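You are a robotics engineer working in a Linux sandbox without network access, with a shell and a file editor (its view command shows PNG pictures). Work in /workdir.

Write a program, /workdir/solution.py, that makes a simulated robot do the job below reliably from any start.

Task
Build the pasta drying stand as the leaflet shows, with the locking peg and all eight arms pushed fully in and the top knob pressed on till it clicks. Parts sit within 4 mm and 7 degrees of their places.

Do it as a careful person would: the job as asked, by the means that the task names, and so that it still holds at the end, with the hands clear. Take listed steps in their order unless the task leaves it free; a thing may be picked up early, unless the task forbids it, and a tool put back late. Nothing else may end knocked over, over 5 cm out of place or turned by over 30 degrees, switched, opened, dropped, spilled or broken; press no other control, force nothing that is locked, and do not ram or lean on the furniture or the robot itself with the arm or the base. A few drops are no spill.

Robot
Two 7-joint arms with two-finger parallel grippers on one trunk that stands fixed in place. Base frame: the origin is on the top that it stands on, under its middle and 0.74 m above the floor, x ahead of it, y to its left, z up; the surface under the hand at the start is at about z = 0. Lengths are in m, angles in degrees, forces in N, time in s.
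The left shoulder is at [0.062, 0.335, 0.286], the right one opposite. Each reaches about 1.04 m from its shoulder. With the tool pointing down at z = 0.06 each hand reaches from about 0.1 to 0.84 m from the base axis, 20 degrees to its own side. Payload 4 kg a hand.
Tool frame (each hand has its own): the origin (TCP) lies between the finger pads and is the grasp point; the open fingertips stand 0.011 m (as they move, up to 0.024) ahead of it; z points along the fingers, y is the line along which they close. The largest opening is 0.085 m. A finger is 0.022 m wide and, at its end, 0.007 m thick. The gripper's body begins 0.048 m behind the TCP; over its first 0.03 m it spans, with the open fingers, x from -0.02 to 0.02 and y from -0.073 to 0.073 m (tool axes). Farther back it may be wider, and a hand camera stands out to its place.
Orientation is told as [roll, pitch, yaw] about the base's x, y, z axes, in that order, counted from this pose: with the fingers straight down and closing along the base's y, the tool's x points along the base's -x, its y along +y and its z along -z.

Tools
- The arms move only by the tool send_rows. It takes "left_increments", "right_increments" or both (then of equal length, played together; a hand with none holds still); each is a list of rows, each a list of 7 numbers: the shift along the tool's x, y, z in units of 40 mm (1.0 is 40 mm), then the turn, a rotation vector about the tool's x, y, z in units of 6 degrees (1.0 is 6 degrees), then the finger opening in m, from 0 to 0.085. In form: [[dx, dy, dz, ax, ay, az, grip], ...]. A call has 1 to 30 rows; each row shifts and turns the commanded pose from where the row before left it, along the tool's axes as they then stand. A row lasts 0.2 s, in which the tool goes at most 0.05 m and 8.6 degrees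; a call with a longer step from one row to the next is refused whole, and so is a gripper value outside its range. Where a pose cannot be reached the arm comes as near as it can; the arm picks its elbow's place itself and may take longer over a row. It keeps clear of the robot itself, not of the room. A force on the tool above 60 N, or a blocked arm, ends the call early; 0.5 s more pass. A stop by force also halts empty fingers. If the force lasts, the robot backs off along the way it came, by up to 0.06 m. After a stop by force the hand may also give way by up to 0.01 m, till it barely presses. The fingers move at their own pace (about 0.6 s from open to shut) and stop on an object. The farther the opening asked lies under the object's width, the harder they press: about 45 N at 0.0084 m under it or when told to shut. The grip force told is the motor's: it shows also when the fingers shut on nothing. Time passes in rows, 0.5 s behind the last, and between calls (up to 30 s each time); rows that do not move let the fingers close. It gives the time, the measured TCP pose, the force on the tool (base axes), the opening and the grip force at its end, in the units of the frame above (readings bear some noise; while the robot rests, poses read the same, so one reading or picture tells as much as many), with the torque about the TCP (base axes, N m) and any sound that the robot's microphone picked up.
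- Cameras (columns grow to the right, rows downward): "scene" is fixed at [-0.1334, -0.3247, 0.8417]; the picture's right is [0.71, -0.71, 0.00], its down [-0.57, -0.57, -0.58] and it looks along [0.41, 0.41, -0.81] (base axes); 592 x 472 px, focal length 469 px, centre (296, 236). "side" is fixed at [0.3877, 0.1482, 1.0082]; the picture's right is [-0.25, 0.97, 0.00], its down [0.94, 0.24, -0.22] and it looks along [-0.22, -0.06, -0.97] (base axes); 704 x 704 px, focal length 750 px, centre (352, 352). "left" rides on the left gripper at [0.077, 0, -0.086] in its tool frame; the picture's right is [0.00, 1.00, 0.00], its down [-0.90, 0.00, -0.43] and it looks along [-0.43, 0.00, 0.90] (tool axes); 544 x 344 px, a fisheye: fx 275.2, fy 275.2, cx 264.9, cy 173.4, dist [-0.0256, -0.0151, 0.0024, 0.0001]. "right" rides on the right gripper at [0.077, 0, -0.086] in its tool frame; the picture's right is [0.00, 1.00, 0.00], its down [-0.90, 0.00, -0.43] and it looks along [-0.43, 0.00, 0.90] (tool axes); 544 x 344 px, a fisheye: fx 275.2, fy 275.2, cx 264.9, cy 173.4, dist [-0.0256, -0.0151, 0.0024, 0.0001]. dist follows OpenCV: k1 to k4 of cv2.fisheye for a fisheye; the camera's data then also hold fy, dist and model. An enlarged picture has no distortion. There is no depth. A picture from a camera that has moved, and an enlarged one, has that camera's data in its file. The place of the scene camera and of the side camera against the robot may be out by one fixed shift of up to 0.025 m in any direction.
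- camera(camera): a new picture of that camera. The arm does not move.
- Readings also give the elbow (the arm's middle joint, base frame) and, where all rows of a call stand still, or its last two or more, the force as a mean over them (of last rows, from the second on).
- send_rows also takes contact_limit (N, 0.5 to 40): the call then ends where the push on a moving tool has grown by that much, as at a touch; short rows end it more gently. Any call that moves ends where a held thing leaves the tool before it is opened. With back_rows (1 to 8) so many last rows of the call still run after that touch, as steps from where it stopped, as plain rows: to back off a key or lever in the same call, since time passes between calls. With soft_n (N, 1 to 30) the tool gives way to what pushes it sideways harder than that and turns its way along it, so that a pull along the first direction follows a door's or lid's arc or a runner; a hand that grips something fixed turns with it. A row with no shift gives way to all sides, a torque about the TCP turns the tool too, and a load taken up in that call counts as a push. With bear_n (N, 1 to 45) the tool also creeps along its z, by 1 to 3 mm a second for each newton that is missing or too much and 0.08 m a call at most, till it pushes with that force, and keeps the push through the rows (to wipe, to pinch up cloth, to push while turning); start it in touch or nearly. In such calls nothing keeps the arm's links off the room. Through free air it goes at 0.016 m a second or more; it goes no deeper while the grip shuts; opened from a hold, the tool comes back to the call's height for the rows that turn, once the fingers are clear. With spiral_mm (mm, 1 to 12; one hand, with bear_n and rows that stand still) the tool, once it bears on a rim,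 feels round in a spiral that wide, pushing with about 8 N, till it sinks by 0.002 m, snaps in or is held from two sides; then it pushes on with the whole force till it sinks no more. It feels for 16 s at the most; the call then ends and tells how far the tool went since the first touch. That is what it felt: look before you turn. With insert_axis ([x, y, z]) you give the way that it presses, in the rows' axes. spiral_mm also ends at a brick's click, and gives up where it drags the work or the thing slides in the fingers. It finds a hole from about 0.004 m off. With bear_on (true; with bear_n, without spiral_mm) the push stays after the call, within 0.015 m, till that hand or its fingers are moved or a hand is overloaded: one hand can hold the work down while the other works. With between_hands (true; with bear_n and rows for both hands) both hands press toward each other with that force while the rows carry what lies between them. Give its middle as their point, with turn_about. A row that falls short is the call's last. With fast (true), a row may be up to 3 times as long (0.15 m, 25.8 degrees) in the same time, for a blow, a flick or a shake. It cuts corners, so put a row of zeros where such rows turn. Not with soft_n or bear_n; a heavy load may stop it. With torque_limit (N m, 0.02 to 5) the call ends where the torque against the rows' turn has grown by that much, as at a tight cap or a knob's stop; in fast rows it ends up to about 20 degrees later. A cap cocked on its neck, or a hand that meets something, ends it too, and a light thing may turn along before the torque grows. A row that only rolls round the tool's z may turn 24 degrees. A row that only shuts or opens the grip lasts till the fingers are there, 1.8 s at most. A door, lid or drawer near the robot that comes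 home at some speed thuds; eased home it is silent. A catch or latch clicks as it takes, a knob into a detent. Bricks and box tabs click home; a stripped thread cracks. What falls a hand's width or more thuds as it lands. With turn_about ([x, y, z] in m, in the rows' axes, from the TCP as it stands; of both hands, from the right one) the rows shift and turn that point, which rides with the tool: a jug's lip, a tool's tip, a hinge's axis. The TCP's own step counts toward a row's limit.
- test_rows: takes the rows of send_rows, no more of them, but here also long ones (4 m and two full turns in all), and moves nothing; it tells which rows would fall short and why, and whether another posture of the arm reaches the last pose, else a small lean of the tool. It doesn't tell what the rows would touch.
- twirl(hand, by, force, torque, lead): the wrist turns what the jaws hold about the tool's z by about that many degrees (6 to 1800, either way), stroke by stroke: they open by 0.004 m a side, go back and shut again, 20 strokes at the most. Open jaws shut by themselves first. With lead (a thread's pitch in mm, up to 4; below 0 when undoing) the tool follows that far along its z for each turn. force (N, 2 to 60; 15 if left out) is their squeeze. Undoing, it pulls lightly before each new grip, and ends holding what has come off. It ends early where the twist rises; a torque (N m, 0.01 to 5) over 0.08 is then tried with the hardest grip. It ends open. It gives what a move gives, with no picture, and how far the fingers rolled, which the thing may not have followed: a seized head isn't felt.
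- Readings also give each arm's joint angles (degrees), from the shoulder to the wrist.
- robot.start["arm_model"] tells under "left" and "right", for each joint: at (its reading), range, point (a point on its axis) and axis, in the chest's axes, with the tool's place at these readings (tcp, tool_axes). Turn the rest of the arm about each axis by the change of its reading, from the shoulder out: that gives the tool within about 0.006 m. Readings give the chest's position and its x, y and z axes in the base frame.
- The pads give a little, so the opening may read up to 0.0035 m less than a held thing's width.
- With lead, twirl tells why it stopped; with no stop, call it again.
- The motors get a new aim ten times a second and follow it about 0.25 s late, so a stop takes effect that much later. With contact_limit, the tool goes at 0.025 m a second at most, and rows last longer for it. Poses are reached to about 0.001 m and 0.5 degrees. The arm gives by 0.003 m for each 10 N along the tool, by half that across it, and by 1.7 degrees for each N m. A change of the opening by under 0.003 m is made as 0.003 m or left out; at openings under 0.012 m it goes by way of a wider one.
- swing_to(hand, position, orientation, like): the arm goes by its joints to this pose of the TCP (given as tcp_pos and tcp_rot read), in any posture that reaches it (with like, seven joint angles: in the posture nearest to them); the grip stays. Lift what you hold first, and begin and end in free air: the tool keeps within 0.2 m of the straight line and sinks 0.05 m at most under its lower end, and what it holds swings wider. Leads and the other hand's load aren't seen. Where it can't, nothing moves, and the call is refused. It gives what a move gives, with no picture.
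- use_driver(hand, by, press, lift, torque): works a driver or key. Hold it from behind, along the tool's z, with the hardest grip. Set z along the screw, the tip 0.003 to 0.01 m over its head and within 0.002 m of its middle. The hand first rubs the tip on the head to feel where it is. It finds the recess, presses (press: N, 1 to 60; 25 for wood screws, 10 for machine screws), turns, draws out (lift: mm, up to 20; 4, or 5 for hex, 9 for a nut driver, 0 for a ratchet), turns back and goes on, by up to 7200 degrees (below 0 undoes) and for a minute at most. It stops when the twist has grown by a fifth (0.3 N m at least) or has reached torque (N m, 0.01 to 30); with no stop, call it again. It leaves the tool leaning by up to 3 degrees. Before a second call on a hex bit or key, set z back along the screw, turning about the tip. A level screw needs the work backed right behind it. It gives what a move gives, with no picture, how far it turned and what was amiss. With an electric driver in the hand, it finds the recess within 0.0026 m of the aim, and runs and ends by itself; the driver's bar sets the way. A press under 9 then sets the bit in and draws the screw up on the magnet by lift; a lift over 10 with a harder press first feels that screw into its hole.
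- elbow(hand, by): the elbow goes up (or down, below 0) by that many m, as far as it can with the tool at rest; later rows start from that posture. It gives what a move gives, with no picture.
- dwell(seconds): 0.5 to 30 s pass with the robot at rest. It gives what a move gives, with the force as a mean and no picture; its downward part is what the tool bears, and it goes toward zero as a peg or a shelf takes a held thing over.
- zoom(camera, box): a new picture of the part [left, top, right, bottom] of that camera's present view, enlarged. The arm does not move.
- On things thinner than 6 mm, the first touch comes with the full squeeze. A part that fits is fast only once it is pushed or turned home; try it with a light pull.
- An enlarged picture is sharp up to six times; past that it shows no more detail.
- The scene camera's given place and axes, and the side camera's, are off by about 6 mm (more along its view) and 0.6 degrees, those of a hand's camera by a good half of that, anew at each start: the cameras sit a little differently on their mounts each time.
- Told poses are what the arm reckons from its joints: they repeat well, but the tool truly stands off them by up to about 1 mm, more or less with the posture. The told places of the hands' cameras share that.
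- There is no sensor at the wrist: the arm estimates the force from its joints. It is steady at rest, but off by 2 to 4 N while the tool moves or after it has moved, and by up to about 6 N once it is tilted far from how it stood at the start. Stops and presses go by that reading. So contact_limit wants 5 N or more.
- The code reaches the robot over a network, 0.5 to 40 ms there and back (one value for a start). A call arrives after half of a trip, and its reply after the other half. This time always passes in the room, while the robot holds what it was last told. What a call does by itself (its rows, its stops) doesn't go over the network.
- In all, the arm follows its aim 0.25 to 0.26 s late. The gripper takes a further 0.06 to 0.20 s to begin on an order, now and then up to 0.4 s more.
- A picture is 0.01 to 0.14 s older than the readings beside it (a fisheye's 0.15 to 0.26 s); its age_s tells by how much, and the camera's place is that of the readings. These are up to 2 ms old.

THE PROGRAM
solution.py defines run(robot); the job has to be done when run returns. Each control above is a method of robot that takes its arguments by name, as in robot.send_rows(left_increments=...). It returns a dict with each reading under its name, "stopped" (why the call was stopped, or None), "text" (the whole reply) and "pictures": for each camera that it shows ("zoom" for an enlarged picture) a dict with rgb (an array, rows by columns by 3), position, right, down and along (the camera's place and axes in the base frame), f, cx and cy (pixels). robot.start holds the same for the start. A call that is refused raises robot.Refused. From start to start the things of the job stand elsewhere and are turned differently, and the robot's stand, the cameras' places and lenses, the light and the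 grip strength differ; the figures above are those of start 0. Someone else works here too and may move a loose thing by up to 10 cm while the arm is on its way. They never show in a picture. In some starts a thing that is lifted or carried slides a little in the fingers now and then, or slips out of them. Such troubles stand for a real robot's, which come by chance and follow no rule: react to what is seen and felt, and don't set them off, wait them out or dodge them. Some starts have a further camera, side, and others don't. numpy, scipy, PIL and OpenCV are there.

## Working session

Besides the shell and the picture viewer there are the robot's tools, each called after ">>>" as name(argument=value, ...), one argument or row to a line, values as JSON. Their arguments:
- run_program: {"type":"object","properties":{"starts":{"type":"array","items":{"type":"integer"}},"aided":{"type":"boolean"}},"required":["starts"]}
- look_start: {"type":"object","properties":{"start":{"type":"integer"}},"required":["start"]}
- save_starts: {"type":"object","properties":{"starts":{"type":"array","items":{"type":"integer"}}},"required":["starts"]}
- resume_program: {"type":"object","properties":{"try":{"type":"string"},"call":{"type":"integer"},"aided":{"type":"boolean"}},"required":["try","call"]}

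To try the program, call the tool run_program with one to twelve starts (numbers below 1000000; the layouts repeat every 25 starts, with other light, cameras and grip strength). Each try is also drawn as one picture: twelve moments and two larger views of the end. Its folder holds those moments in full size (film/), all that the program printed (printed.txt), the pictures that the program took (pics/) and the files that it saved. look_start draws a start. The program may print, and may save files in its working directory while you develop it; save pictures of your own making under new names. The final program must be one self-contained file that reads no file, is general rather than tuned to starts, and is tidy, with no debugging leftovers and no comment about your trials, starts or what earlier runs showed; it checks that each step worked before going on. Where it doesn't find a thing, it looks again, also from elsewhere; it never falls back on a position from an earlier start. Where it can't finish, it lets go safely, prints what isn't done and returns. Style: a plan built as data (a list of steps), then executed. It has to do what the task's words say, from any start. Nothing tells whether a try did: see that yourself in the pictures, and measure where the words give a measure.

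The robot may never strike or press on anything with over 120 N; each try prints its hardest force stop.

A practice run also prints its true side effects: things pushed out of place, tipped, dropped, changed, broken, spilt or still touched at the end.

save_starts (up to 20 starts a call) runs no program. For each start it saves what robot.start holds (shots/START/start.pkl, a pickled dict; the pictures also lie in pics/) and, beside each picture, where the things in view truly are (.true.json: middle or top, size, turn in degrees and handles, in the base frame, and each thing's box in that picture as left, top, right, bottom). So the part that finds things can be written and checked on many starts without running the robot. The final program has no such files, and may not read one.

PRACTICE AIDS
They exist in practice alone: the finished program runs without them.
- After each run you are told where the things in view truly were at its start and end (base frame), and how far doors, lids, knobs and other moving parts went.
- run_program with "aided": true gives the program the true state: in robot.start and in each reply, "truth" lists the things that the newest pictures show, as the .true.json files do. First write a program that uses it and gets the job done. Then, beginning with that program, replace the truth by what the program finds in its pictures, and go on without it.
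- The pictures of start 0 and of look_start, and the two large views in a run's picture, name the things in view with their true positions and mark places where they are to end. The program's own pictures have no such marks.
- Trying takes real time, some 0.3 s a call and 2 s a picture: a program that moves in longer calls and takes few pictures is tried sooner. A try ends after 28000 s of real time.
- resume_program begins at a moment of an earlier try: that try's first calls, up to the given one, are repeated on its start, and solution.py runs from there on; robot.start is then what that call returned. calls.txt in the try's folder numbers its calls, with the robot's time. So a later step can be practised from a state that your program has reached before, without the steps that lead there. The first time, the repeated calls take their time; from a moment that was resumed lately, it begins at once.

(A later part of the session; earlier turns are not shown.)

```bash
cd /workdir && ls runs runs/016_start2 runs/016_start2/film | head -80; cat runs/016_start2/log.txt | head -70; cat dev/m.py dev/sh.py; ls shots/0 shots/0/pics; cat shots/0/pics/000_side.true.json | head -c 1500
```

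```text
runs:
002_start0
003_start0
004_start0
005_start1
006_start1
007_start1
008_start1
009_start1
010_start1
011_start1
012_start1
013_start1
014_start0
015_start2
015_start26
015_start3
015_start30
015_start31
015_start34
015_start4
015_start7
016_start2
016_start4

runs/016_start2:
calls.txt
film
film.png
log.txt
pics
printed.txt
replies.pkl
solution.py

runs/016_start2/film:
00_0s.png
01_20s.png
02_34s.png
03_56s.png
04_73s.png
05_89s.png
06_106s.png
07_127s.png
08_146s.png
09_178s.png
10_203s.png
11_226s.png
[3 12s]     swing_to left {} [0.2502, 0.5198, 0.3597] F [2.7, -2.8, 0.4] op 0.0852 
[4 17s]     swing_to right {} [0.2799, -0.4498, 0.3595] F [1.0, -0.8, 0.2] op 0.0852 
[12 34s]     swing_to right {} [0.28, -0.4502, 0.3601] F [1.7, 0.5, -0.1] op 0.0852 
[22 58s]   measure group5 1 sup 0.66 d [ 2.7 -4.6 -3.4] [-0.4 -0.1 -0.6] sd [0.5 0.5 0.4] 
[22 58s] find ('marble base', True, array([250.03,  75.58,  32.06]), -61) cpu 3.1
[35 89s]     swing_to right {} [0.2502, 0.0755, 0.36] F [0.1, -0.3, 0.6] op 0.0852 
[43 100s] calibrate ('right', (array([  3.81,  -2.69, -12.8 ]), array([-0.07, -0.29,  0.24])), array([258.62,  77.48,  -3.29]), np.float64(-60.0)) cpu 0.8
[52 127s]     swing_to left {} [0.3103, 0.0777, 0.3599] F [1.5, -1.0, 0.2] op 0.0852 
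[64 148s] calibrate ('left', (array([ 4.11, -5.91, -1.65]), array([ 0.29,  0.31, -0.43])), array([257.85,  77.61,  -2.98]), np.float64(-60.1)) cpu 0.7
[64 148s]   measure group1 6 sup 0.26 d [12.5 -5.7 -0. ] [ 0.1  0.1 -4.6] sd [0.4 0.5 0.1] 
[64 148s]   measure group1 6 sup 0.25 d [ 11.1 -28.7  -0. ] [ 0.   0.1 -3.9] sd [0.4 0.5 0.1] 
[64 148s]   measure group1 6 sup 0.30 d [ -2.1 -16.2   0. ] [0.  0.  1.3] sd [0.4 0.5 0.1] 
[64 148s]   measure group1 6 sup 0.31 d [-3.4 30.  -0. ] [ 0.1  0.1 -0.9] sd [0.4 0.5 0.1] 
[64 148s]   measure group1 6 sup 0.25 d [ 6.5 39.9 -0. ] [ 0.   0.  -6.4] sd [0.4 0.6 0.1] 
[64 148s]   measure group1 6 sup 0.29 d [ -4.  -28.7   0. ] [0.  0.  1.3] sd [0.4 0.5 0.1] 
[64 148s]   measure group1 6 sup 0.23 d [ 7.2 52.8 -0. ] [ 0.  -0.  -4.8] sd [0.4 0.6 0.1] 
[64 148s] find ('leaflet', True, array([449.2 , -60.17, 134.58]), -1) cpu 2.6
[68 172s]   measure group22 1 sup 0.67 d [-1.2  1.6 -2.1] [ 0.1 -0.4 -0.3] sd [0.4 0.4 0.3] 
[68 172s] find ('drying arm', True, array([ 198.74, -158.11,   18.66]), 18) cpu 7.4
[71 181s]   measure group3 1 sup 0.78 d [ 0.2 -0.  -1.7] [  0.1  -0.1 -10.1] sd [0.5 0.5 0.7] 
[71 181s] find ('noodle wand', True, array([222.64, 380.02,  60.32]), 67) cpu 1.6
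[74 192s]   measure group4 1 sup 0.74 d [ 0.3  0.9 -1.4] [ 0.1  0.  -1.6] sd [0.5 0.5 0.7] 
[74 192s] find ('tall post', True, array([345.09, 240.83,  85.06]), 18) cpu 2.0
[76 195s]   measure group1 1 sup 0.79 d [ 1.5  0.2 -0.5] [ 0.1 -0.  -0. ] sd [0.4 0.5 0.8] 
[76 195s] find ('top knob', True, array([242.67, 246.49,  13.49]), 75) cpu 0.5
[79 209s]   measure group3 1 sup 0.74 d [-0.  -1.  -1.5] [-0.  0. -8.] sd [0.5 0.5 0.7] 
[79 209s] find ('short post', True, array([305.95, 332.11,  41.46]), 61) cpu 1.3
[81 214s]   measure group7 1 sup 0.74 d [-1.   2.8 -1.8] [ 0.2  0.2 -3.6] sd [0.5 0.5 0.6] 
[81 214s] find ('hub', True, array([156.5 , 240.31,  12.21]), -4) cpu 0.6
[83 224s]     swing_to left {} [0.0552, 0.1351, 0.3599] F [1.3, -2.2, 1.3] op 0.0852 
[85 226s]   measure group7 1 sup 0.77 d [ 1.5  1.3 -2.4] [ 0.   0.  -1.5] sd [0.4 0.4 0.5] 
[85 226s] find ('hub', True, array([ 56.24, 136.6 ,  11.6 ]), 11) cpu 0.7
import pickle,json,glob,numpy as np,cv2,sys
def sheet(files,out,cols,size=None):
    ims=[cv2.imread(f) if isinstance(f,str) else f for f in files]
    if size: ims=[cv2.resize(i,size,interpolation=cv2.INTER_AREA) for i in ims]
    h=max(i.shape[0] for i in ims);w=max(i.shape[1] for i in ims)
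    rows=(len(ims)+cols-1)//cols
    S=np.zeros((rows*h,cols*w,3),np.uint8)
    for k,i in enumerate(ims): S[k//cols*h:k//cols*h+i.shape[0],k%cols*w:k%cols*w+i.shape[1]]=i
    cv2.imwrite(out,S)
if __name__=='__main__':
    sheet([f'shots/{s}/pics/000_scene.png' for s in range(1,7)],'/tmp/a.png',3)
    sheet([f'shots/{s}/pics/000_scene.png' for s in range(7,13)],'/tmp/b.png',3)
    for s in range(13):
        d=pickle.load(open(f'shots/{s}/start.pkl','rb'))
        print(s,d['left_tcp_pos'],d['left_tcp_rot'],d['right_tcp_pos'],d['right_tcp_rot'],d['chest position'],d['left_joint angles'],d['right_joint angles'])
        print('  ',{k:(np.round(v['position'],2).tolist(),round(v['f']),v['rgb'].shape[:2]) for k,v in d['pictures'].items()})
        th={}
        for f in glob.glob(f'shots/{s}/pics/*.true.json'):
            for t in json.load(open(f))['things']: th[(t['name'],tuple(t['centre']))]=t
        arms=[k for k in th if k[0]=='drying arm']
        for k in sorted(th):
            if k[0]=='drying arm' and k not in (min(arms,key=lambda a:a[1][1]),max(arms,key=lambda a:a[1][1])): continue
            print('     ',k,th[k]['size'],th[k]['yaw'])
import sys,glob;sys.path.insert(0,'/workdir/dev')
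from m import *
run=sorted(glob.glob('/workdir/runs/*'))[-1] if sys.argv[1]=='-' else glob.glob('/workdir/runs/'+sys.argv[1]+'*')[0]
f=[x for x in sorted(glob.glob(run+'/'+sys.argv[2])) if '/000_' not in x]
a=int(sys.argv[3]) if len(sys.argv)>3 else 0; b=int(sys.argv[4]) if len(sys.argv)>4 else 12
print(len(f),[x.split('/')[-1] for x in f[a:b]])
sheet(f[a:b],'/tmp/a.png',int(sys.argv[5]) if len(sys.argv)>5 else 3)
shots/0:
pics
start.pkl

shots/0/pics:
000_left.json
000_left.png
000_left.true.json
000_right.json
000_right.png
000_right.true.json
000_scene.json
000_scene.png
000_scene.true.json
000_side.json
000_side.png
000_side.true.json
{"time_s": 0.0, "things": [{"name": "marble base", "centre": [0.302, 0.207, 0.034], "size": [0.15, 0.15, 0.068], "yaw": -83.0, "tilt": 0, "foot_top_z": [0.0, 0.068], "box": [362, 394, 489, 524]}, {"name": "tall post", "centre": [0.442, 0.336, 0.087], "size": [0.038, 0.038, 0.173], "yaw": -87.0, "tilt": 0, "foot_top_z": [0.0, 0.173], "box": [482, 574, 540, 623]}, {"name": "locking peg", "centre": [0.212, -0.236, 0.021], "size": [0.104, 0.017, 0.017], "yaw": -174.0, "tilt": 0, "foot_top_z": [0.012, 0.029], "box": [113, 273, 136, 336]}, {"name": "square hub", "centre": [0.158, 0.294, 0.014], "size": [0.058, 0.058, 0.028], "yaw": -104.0, "tilt": 0, "foot_top_z": [0.0, 0.028], "box": [484, 339, 545, 400]}, {"name": "drying arm", "centre": [0.183, 0.018, 0.021], "size": [0.141, 0.015, 0.015], "yaw": -174.0, "tilt": 0, "foot_top_z": [0.013, 0.028], "box": [298, 285, 323, 388]}, {"name": "drying arm", "centre": [0.186, -0.014, 0.021], "size": [0.141, 0.015, 0.015], "yaw": -174.0, "tilt": 0, "foot_top_z": [0.013, 0.028], "box": [274, 282, 299, 384]}, {"name": "drying arm", "centre": [0.189, -0.046, 0.021], "size": [0.141, 0.015, 0.015], "yaw": -174.0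, "tilt": 0, "foot_top_z": [0.013, 0.028], "box": [253, 279, 276, 364]}, {"name": "drying arm", "centre": [0.193, -0.077, 0.021], "size": [0.141, 0.015, 0.015], "yaw": -174.0, "tilt": 0, "foot_top_z": [0.013, 0.028], "box": [233, 276, 253, 337]}, {"name": "square hub", "centre": [0.137, 0.417, 0.014], "size": [0.058, 0.058, 0.028], "yaw": 
```

View /workdir/start0/pics/000_scene.png

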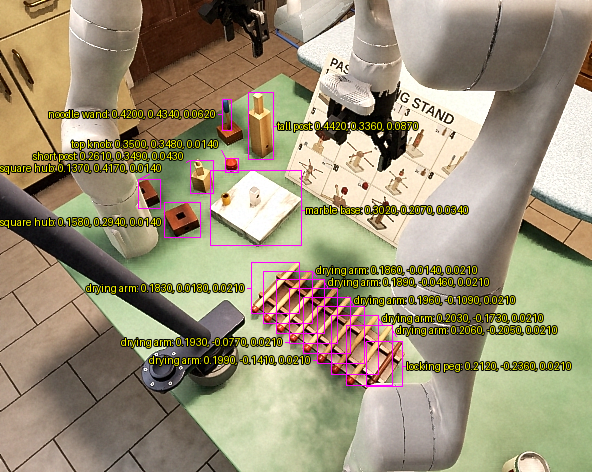

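```bash
cd /workdir && cat dev/lib.py
```

```text
"""Builds the pasta drying stand with two arms, guided by the hand cameras."""
import itertools
from dataclasses import dataclass, field

import cv2
import numpy as np
from scipy.spatial.transform import Rotation

MM = 0.001
HANDS = ("left", "right")


class Trouble(Exception):
    """A step did not go as it should."""


# ---------------------------------------------------------------- poses

def frame(position=(0, 0, 0), rotation=None):
    pose = np.eye(4)
    pose[:3, 3] = position
    if rotation is not None:
        pose[:3, :3] = rotation
    return pose


def shift(x=0.0, y=0.0, z=0.0):
    return frame((x, y, z))


def turn(axis, degrees):
    i, j = {"x": (1, 2), "y": (2, 0), "z": (0, 1)}[axis]
    cos, sin = np.cos(np.radians(degrees)), np.sin(np.radians(degrees))
    pose = np.eye(4)
    pose[i, i], pose[i, j], pose[j, i], pose[j, j] = cos, -sin, sin, cos
    return pose


def inverse(pose):
    return frame(-pose[:3, :3].T @ pose[:3, 3], pose[:3, :3].T)


def carry(pose, points):
    return np.asarray(points, float) @ pose[:3, :3].T + pose[:3, 3]


def from_twist(twist):
    return frame(twist[:3], cv2.Rodrigues(np.array(twist[3:], float))[0])


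def to_twist(pose):
    return np.r_[pose[:3, 3], Rotation.from_matrix(pose[:3, :3]).as_rotvec()]


def apart(a, b):
    """The distance (m) and the angle (degrees) between two poses."""
    twist = to_twist(inverse(a) @ b)
    return np.linalg.norm(twist[:3]), np.degrees(np.linalg.norm(twist[3:]))


def heading(pose):
    return np.degrees(np.arctan2(pose[1, 0], pose[0, 0]))


def wrap(degrees, period=360):
    return (degrees + period / 2) % period - period / 2


def unit(vectors):
    return vectors / np.maximum(np.linalg.norm(vectors, axis=-1, keepdims=True), 1e-12)


def standing(x, y, yaw=0.0, z=0.0):
    return shift(x, y, z) @ turn("z", yaw)


DOWN = turn("y", 180)


def pointing_down(position, yaw, pitch=0.0):
    """A tool pose; a positive pitch leans the wrist away from the camera's side."""
    return frame(position) @ turn("z", yaw) @ turn("y", pitch) @ DOWN


# ---------------------------------------------------------------- arm kinematics

class Chain:
    """One arm's joints. Postures are in degrees; solved ones have the elbow on top."""

    def __init__(self, model, chest):
        self.at = np.array(model["at"])
        self.range = np.array(model["range"])
        self.points = carry(chest, model["point"])
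        self.axes = unit(np.array(model["axis"]) @ chest[:3, :3].T)
        self.tool = chest @ frame(model["tcp"], np.array(model["tool_axes"]).T)

    def forward(self, posture):
        """The tool's pose, and a point and the axis of each joint."""
        rotation, offset = np.eye(3), np.zeros(3)
        points, axes = np.empty((7, 3)), np.empty((7, 3))
        for k, angle in enumerate(np.radians(posture - self.at)):
            points[k], axes[k] = rotation @ self.points[k] + offset, rotation @ self.axes[k]
            rotation = rotation @ cv2.Rodrigues(self.axes[k] * angle)[0]
            offset = points[k] - rotation @ self.points[k]
        return frame(offset, rotation) @ self.tool, points, axes

    def solve(self, pose):
        """The posture for a tool pose, or None where the arm cannot stretch so far."""
        wrist = carry(pose, (0, 0, -0.31)) - self.points[1]
        if not 0.15 < np.linalg.norm(wrist) < 0.725:
            return None
        azimuth = np.degrees(np.arctan2(wrist[1], wrist[0]))
        posture = np.array([azimuth * self.axes[0, 2], 30, 0, 90, 0, 60, 0.0])
        tool, _, axes = self.forward(posture)
        posture[6] = np.degrees(np.arctan2(np.cross(tool[:3, 1], pose[:3, 1]) @ axes[6], tool[:3, 1] @ pose[:3, 1]))
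        free = [0, 1, 3, 4, 5, 6]
        for _ in range(25):
            tool, points, axes = self.forward(posture)
            error = np.r_[pose[:3, 3] - tool[:3, 3], 0.3 * cv2.Rodrigues(pose[:3, :3] @ tool[:3, :3].T)[0].ravel()]
            if np.abs(error).max() < 1e-4:
                return wrap(posture)
            jacobian = np.c_[np.cross(axes, tool[:3, 3] - points), 0.3 * axes][free]
            step = np.degrees(np.linalg.solve(jacobian @ jacobian.T + 1e-5 * np.eye(6), jacobian @ error))
            posture[free] += step * min(1, 30 / np.abs(step).max())
        return None

    def margin(self, posture):
        """Degrees left to the nearest joint limit, or to a straight elbow or wrist."""
        if posture is None:
            return -90.0
        room = np.minimum(posture - self.range[:, 0], self.range[:, 1] - posture)
        return min(room[:6].min(), posture[3] - 20, posture[5] - 10)

class B:
    def __init__(s,robot):
        s.r=robot; s.last=robot.start
        s.g={h:(.085 if robot.start[h+'_finger_force']<5 else 0.0) for h in HANDS}
        s.cmd={h:s.pose(h) for h in HANDS}
    def pose(s,h): return frame(s.last[h+'_tcp_pos'],Rotation.from_euler('xyz',s.last[h+'_tcp_rot'],degrees=True).as_matrix())@DOWN
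    def note(s,h,tag=''):
        l=s.last
        print(tag,h[0],l['time_s'],l[h+'_tcp_pos'],l[h+'_tcp_rot'],'F',l[h+'_wrist_force'],'T',l[h+'_ft_torque'],'op',l[h+'_opening'],l[h+'_finger_force'],'|',l['stopped'] or '',[x for x in l['text'].split('\n') if not x.startswith(('left_','right_','chest','time_s','stopped','left joints','right joints'))] or '')
    def truth(s,*names):
        r=s.r.camera(camera='side')
        for t in r['truth']:
            if any(n in t['name'] for n in names) and (t['centre'][1]>-.08): print('    ',t['name'],t['centre'],t['yaw'],t['tilt'],t['foot_top_z'])
    def go(s,h,T,g=None,step=0.04,**kw):
        if g is not None: s.g[h]=g
        A=s.cmd[h]; rv=Rotation.from_matrix(A[:3,:3].T@T[:3,:3]).as_rotvec(); d=T[:3,3]-A[:3,3]
        n=max(1,int(np.ceil(max(np.linalg.norm(d)/step,np.degrees(np.linalg.norm(rv))/8)))); rows=[];Rc=A[:3,:3]
        for i in range(n):
            rows.append([float(v) for v in [*(Rc.T@d/n/.04),*(np.degrees(rv)/n/6),s.g[h]]]);Rc=Rc@Rotation.from_rotvec(rv/n).as_matrix()
        for i in range(0,n,30):
            s.last=s.r.send_rows(**{h+'_increments':rows[i:i+30]},**kw)
            if s.last['stopped']: break
        s.cmd[h]=T
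        if s.last['stopped'] or apart(s.pose(h),T)[0]>.02:
            s.note(h,'STOP/SHORT'); s.cmd[h]=s.pose(h)
    def by(s,h,v,**kw): s.go(h,frame(v)@s.cmd[h],**kw)
    def still(s,h,n=3,g=None,**kw):
        if g is not None: s.g[h]=g
        s.last=s.r.send_rows(**{h+'_increments':[[0,0,0,0,0,0,s.g[h]]]*n},**kw)
        if kw: s.cmd[h]=s.pose(h)
    def fine(s,h,T):
        s.go(h,shift(z=.003)@T); s.still(h,2); e=s.cmd[h]@inverse(s.pose(h)); s.go(h,e@T); s.still(h,2); print('   fine',(s.pose(h)[:3,3]-T[:3,3]).round(4),round(apart(s.pose(h),T)[1],2))
    def zoom(s,h,t,size):
        C=s.pose(h)@frame([.077,0,-.086],np.array([[0,1,0],[-.9029,0,-.4298],[-.4298,0,.9029]]).T); v=carry(inverse(C),t); th=np.arctan2(np.hypot(v[0],v[1]),v[2]); k=275.2*th/max(np.hypot(v[0],v[1]),1e-9)
        u,w=264.9+k*v[0],173.4+k*v[1]; hw=hh=275*size/np.linalg.norm(v)/2
        return s.r.zoom(camera=h,box=[int(max(0,u-hw)),int(max(0,w-hh)),int(min(544,u+hw)),int(min(344,w+hh))])
BASE=standing(.3551,.1039,-86.3)
PD=pointing_down
def travel(b,h,T,model):
    ch=model[h]; q0=ch.solve(b.cmd[h]); q1=ch.solve(T); q0[6]=b.last[h+'_joint angles'][6]+wrap(q0[6]-b.last[h+'_joint angles'][6])
    n=max(1,int(max(np.abs(q1-q0).max()/7,np.linalg.norm(T[:3,3]-b.cmd[h][:3,3])/.03,abs(np.abs(q1-q0)[[0,6]].sum())/7))+1)
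    W=[b.cmd[h]]+[ch.forward(q0+(q1-q0)*k/n)[0] for k in range(1,n)]+[T]
    rows=[]
    for A,C in zip(W,W[1:]):
        t=to_twist(inverse(A)@C); rows.append([*map(float,t[:3]/.04),*map(float,np.degrees(t[3:])/6),b.g[h]])
    for i in range(0,n,30):
        b.last=b.r.send_rows(**{h+'_increments':rows[i:i+30]})
        if b.last['stopped']: break
    b.cmd[h]=T; print('   travel',q1.round(),b.last[h+'_joint angles'],b.last[h+'_elbow'][2])
    if b.last['stopped'] or apart(b.pose(h),T)[0]>.006: b.note(h,'STOP/SHORT'); b.cmd[h]=b.pose(h)
ST={'arm_model': {'left': {'at': [-1.34, 22.87, -39.54, 92.69, 15.28, 69.93, 138.74], 'range': [[-175.0, 175.0], [-126.0, 126.0], [-175.0, 175.0], [2.0, 145.0], [-175.0, 175.0], [-117.0, 117.0], [-175.0, 175.0]], 'point': [[0.06, 0.33, -0.1283], [0.0599, 0.3354, 0.0], [0.1415, 0.3437, 0.1939], [0.2196, 0.3406, 0.3893], [0.3632, 0.2064, 0.3194], [0.4379, 0.1407, 0.2831], [0.4378, 0.1405, 0.1157]], 'axis': [[0.0, 0.0, -1.0], [-0.0233, 0.9997, 0.0], [0.3886, 0.0091, 0.9214], [0.5684, 0.7847, -0.2474], [0.7062, -0.6196, -0.3427], [0.6595, 0.7517, 0.0001], [0.0003, -0.0002, -1.0]], 'slides': [False, False, False, False, False, False, False], 'tcp': [0.4378, 0.1405, -0.0264], 'tool_axes': [[-1.0, 0.0002, -0.0003], [0.0002, 1.0, -0.0002], [0.0003, -0.0002, -1.0]]}, 'right': {'at': [-21.66, 32.19, -61.46, 81.21, 28.17, 82.91, 140.58], 'range': [[-175.0, 175.0], [-126.0, 126.0], [-175.0, 175.0], [2.0, 145.0], [-175.0, 175.0], [-117.0, 117.0], [-175.0, 175.0]], 'point': [[0.06, -0.33, -0.1283], [0.058, -0.335, 0.0], [0.1598, -0.3823, 0.1781], [0.2607, -0.4191, 0.3591], [0.4174, -0.2833, 0.3367], [0.4986, -0.2165, 0.3237], [0.4987, -0.2163, 0.1563]], 'axis': [[0.0, 0.0, 1.0], [0.3691, 0.9294, 0.0], [-0.4951, 0.1966, -0.8463], [-0.5147, 0.7184, 0.4679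], [-0.7675, -0.6293, 0.1221], [-0.6341, 0.7732, -0.0006], [-0.0014, -0.0003, 1.0]], 'slides': [False, False, False, False, False, False, False], 'tcp': [0.4989, -0.2163, 0.0142], 'tool_axes': [[-1.0, 0.0011, -0.0014], [0.0011, 1.0, 0.0003], [0.0014, 0.0003, -1.0]]}}, 'chest position': [0.0002, -0.0002, 0.286], 'chest axes': [[1.0, -0.0004, 0.0], [0.0004, 1.0, 0.0], [0.0, 0.0, 1.0]]}
def chains():
    st=ST; return {h:Chain(st['arm_model'][h],frame(st['chest position'],np.array(st['chest axes']).T)) for h in HANDS}
def where(b,name,k=0):
    for cam in('side','scene'):
        t=[t for t in b.r.camera(camera=cam)['truth'] if name in t['name']]
        if len(t)>k: return t[k]
```

```bash
cd /workdir && ls runs/002_start0/pics runs/003_start0/pics runs/004_start0/pics | head -90; cat runs/016_start2/printed.txt; cat runs/016_start2/calls.txt | head -20
```

```text
runs/002_start0/pics:
000_left.json
000_left.png
000_right.json
000_right.png
000_scene.json
000_scene.png
000_side.json
000_side.png
001_zoom.json
001_zoom.png
002_zoom.json
002_zoom.png
003_zoom.json
003_zoom.png
004_zoom.json
004_zoom.png
005_zoom.json
005_zoom.png
006_zoom.json
006_zoom.png
007_zoom.json
007_zoom.png
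008_zoom.json
008_zoom.png
009_zoom.json
009_zoom.png
010_zoom.json
010_zoom.png
011_zoom.json
011_zoom.png
012_zoom.json
012_zoom.png

runs/003_start0/pics:
000_left.json
000_left.png
000_right.json
000_right.png
000_scene.json
000_scene.png
000_side.json
000_side.png
003_scene.json
003_scene.png
004_zoom.json
004_zoom.png
005_zoom.json
005_zoom.png
006_zoom.json
006_zoom.png
007_zoom.json
007_zoom.png
008_zoom.json
008_zoom.png
009_zoom.json
009_zoom.png
010_zoom.json
010_zoom.png
011_zoom.json
011_zoom.png
012_zoom.json
012_zoom.png
013_zoom.json
013_zoom.png
014_zoom.json
014_zoom.png
015_zoom.json
015_zoom.png

runs/004_start0/pics:
000_left.json
000_left.png
000_right.json
000_right.png
000_scene.json
000_scene.png
000_side.json
000_side.png
003_right.json
003_right.png
004_zoom.json
004_zoom.png
005_zoom.json
005_zoom.png
006_zoom.json
006_zoom.png
012_left.json
012_left.png
013_zoom.json
calls 85 real 266 cpu 22
1 0.8 s send_rows
2 2.1 s send_rows
3 12.2 s swing_to
4 17.2 s swing_to
5 20.1 s send_rows
6 20.2 s camera
7 23.9 s send_rows
8 24.0 s camera
9 27.7 s send_rows
10 27.8 s camera
11 28.5 s send_rows
12 34.2 s swing_to
13 35.5 s send_rows
14 38.7 s send_rows
15 38.7 s camera
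16 42.5 s send_rows
17 42.5 s camera
18 46.3 s send_rows
19 46.3 s camera
20 55.8 s send_rows
```

```bash
cd /workdir && python3 dev/sh.py 004 'pics/*.png' 0 12 4
```

```text
12 ['003_right.png', '004_zoom.png', '005_zoom.png', '006_zoom.png', '012_left.png', '013_zoom.png', '014_zoom.png', '017_zoom.png', '019_zoom.png', '021_zoom.png', '022_zoom.png', '023_zoom.png']
```

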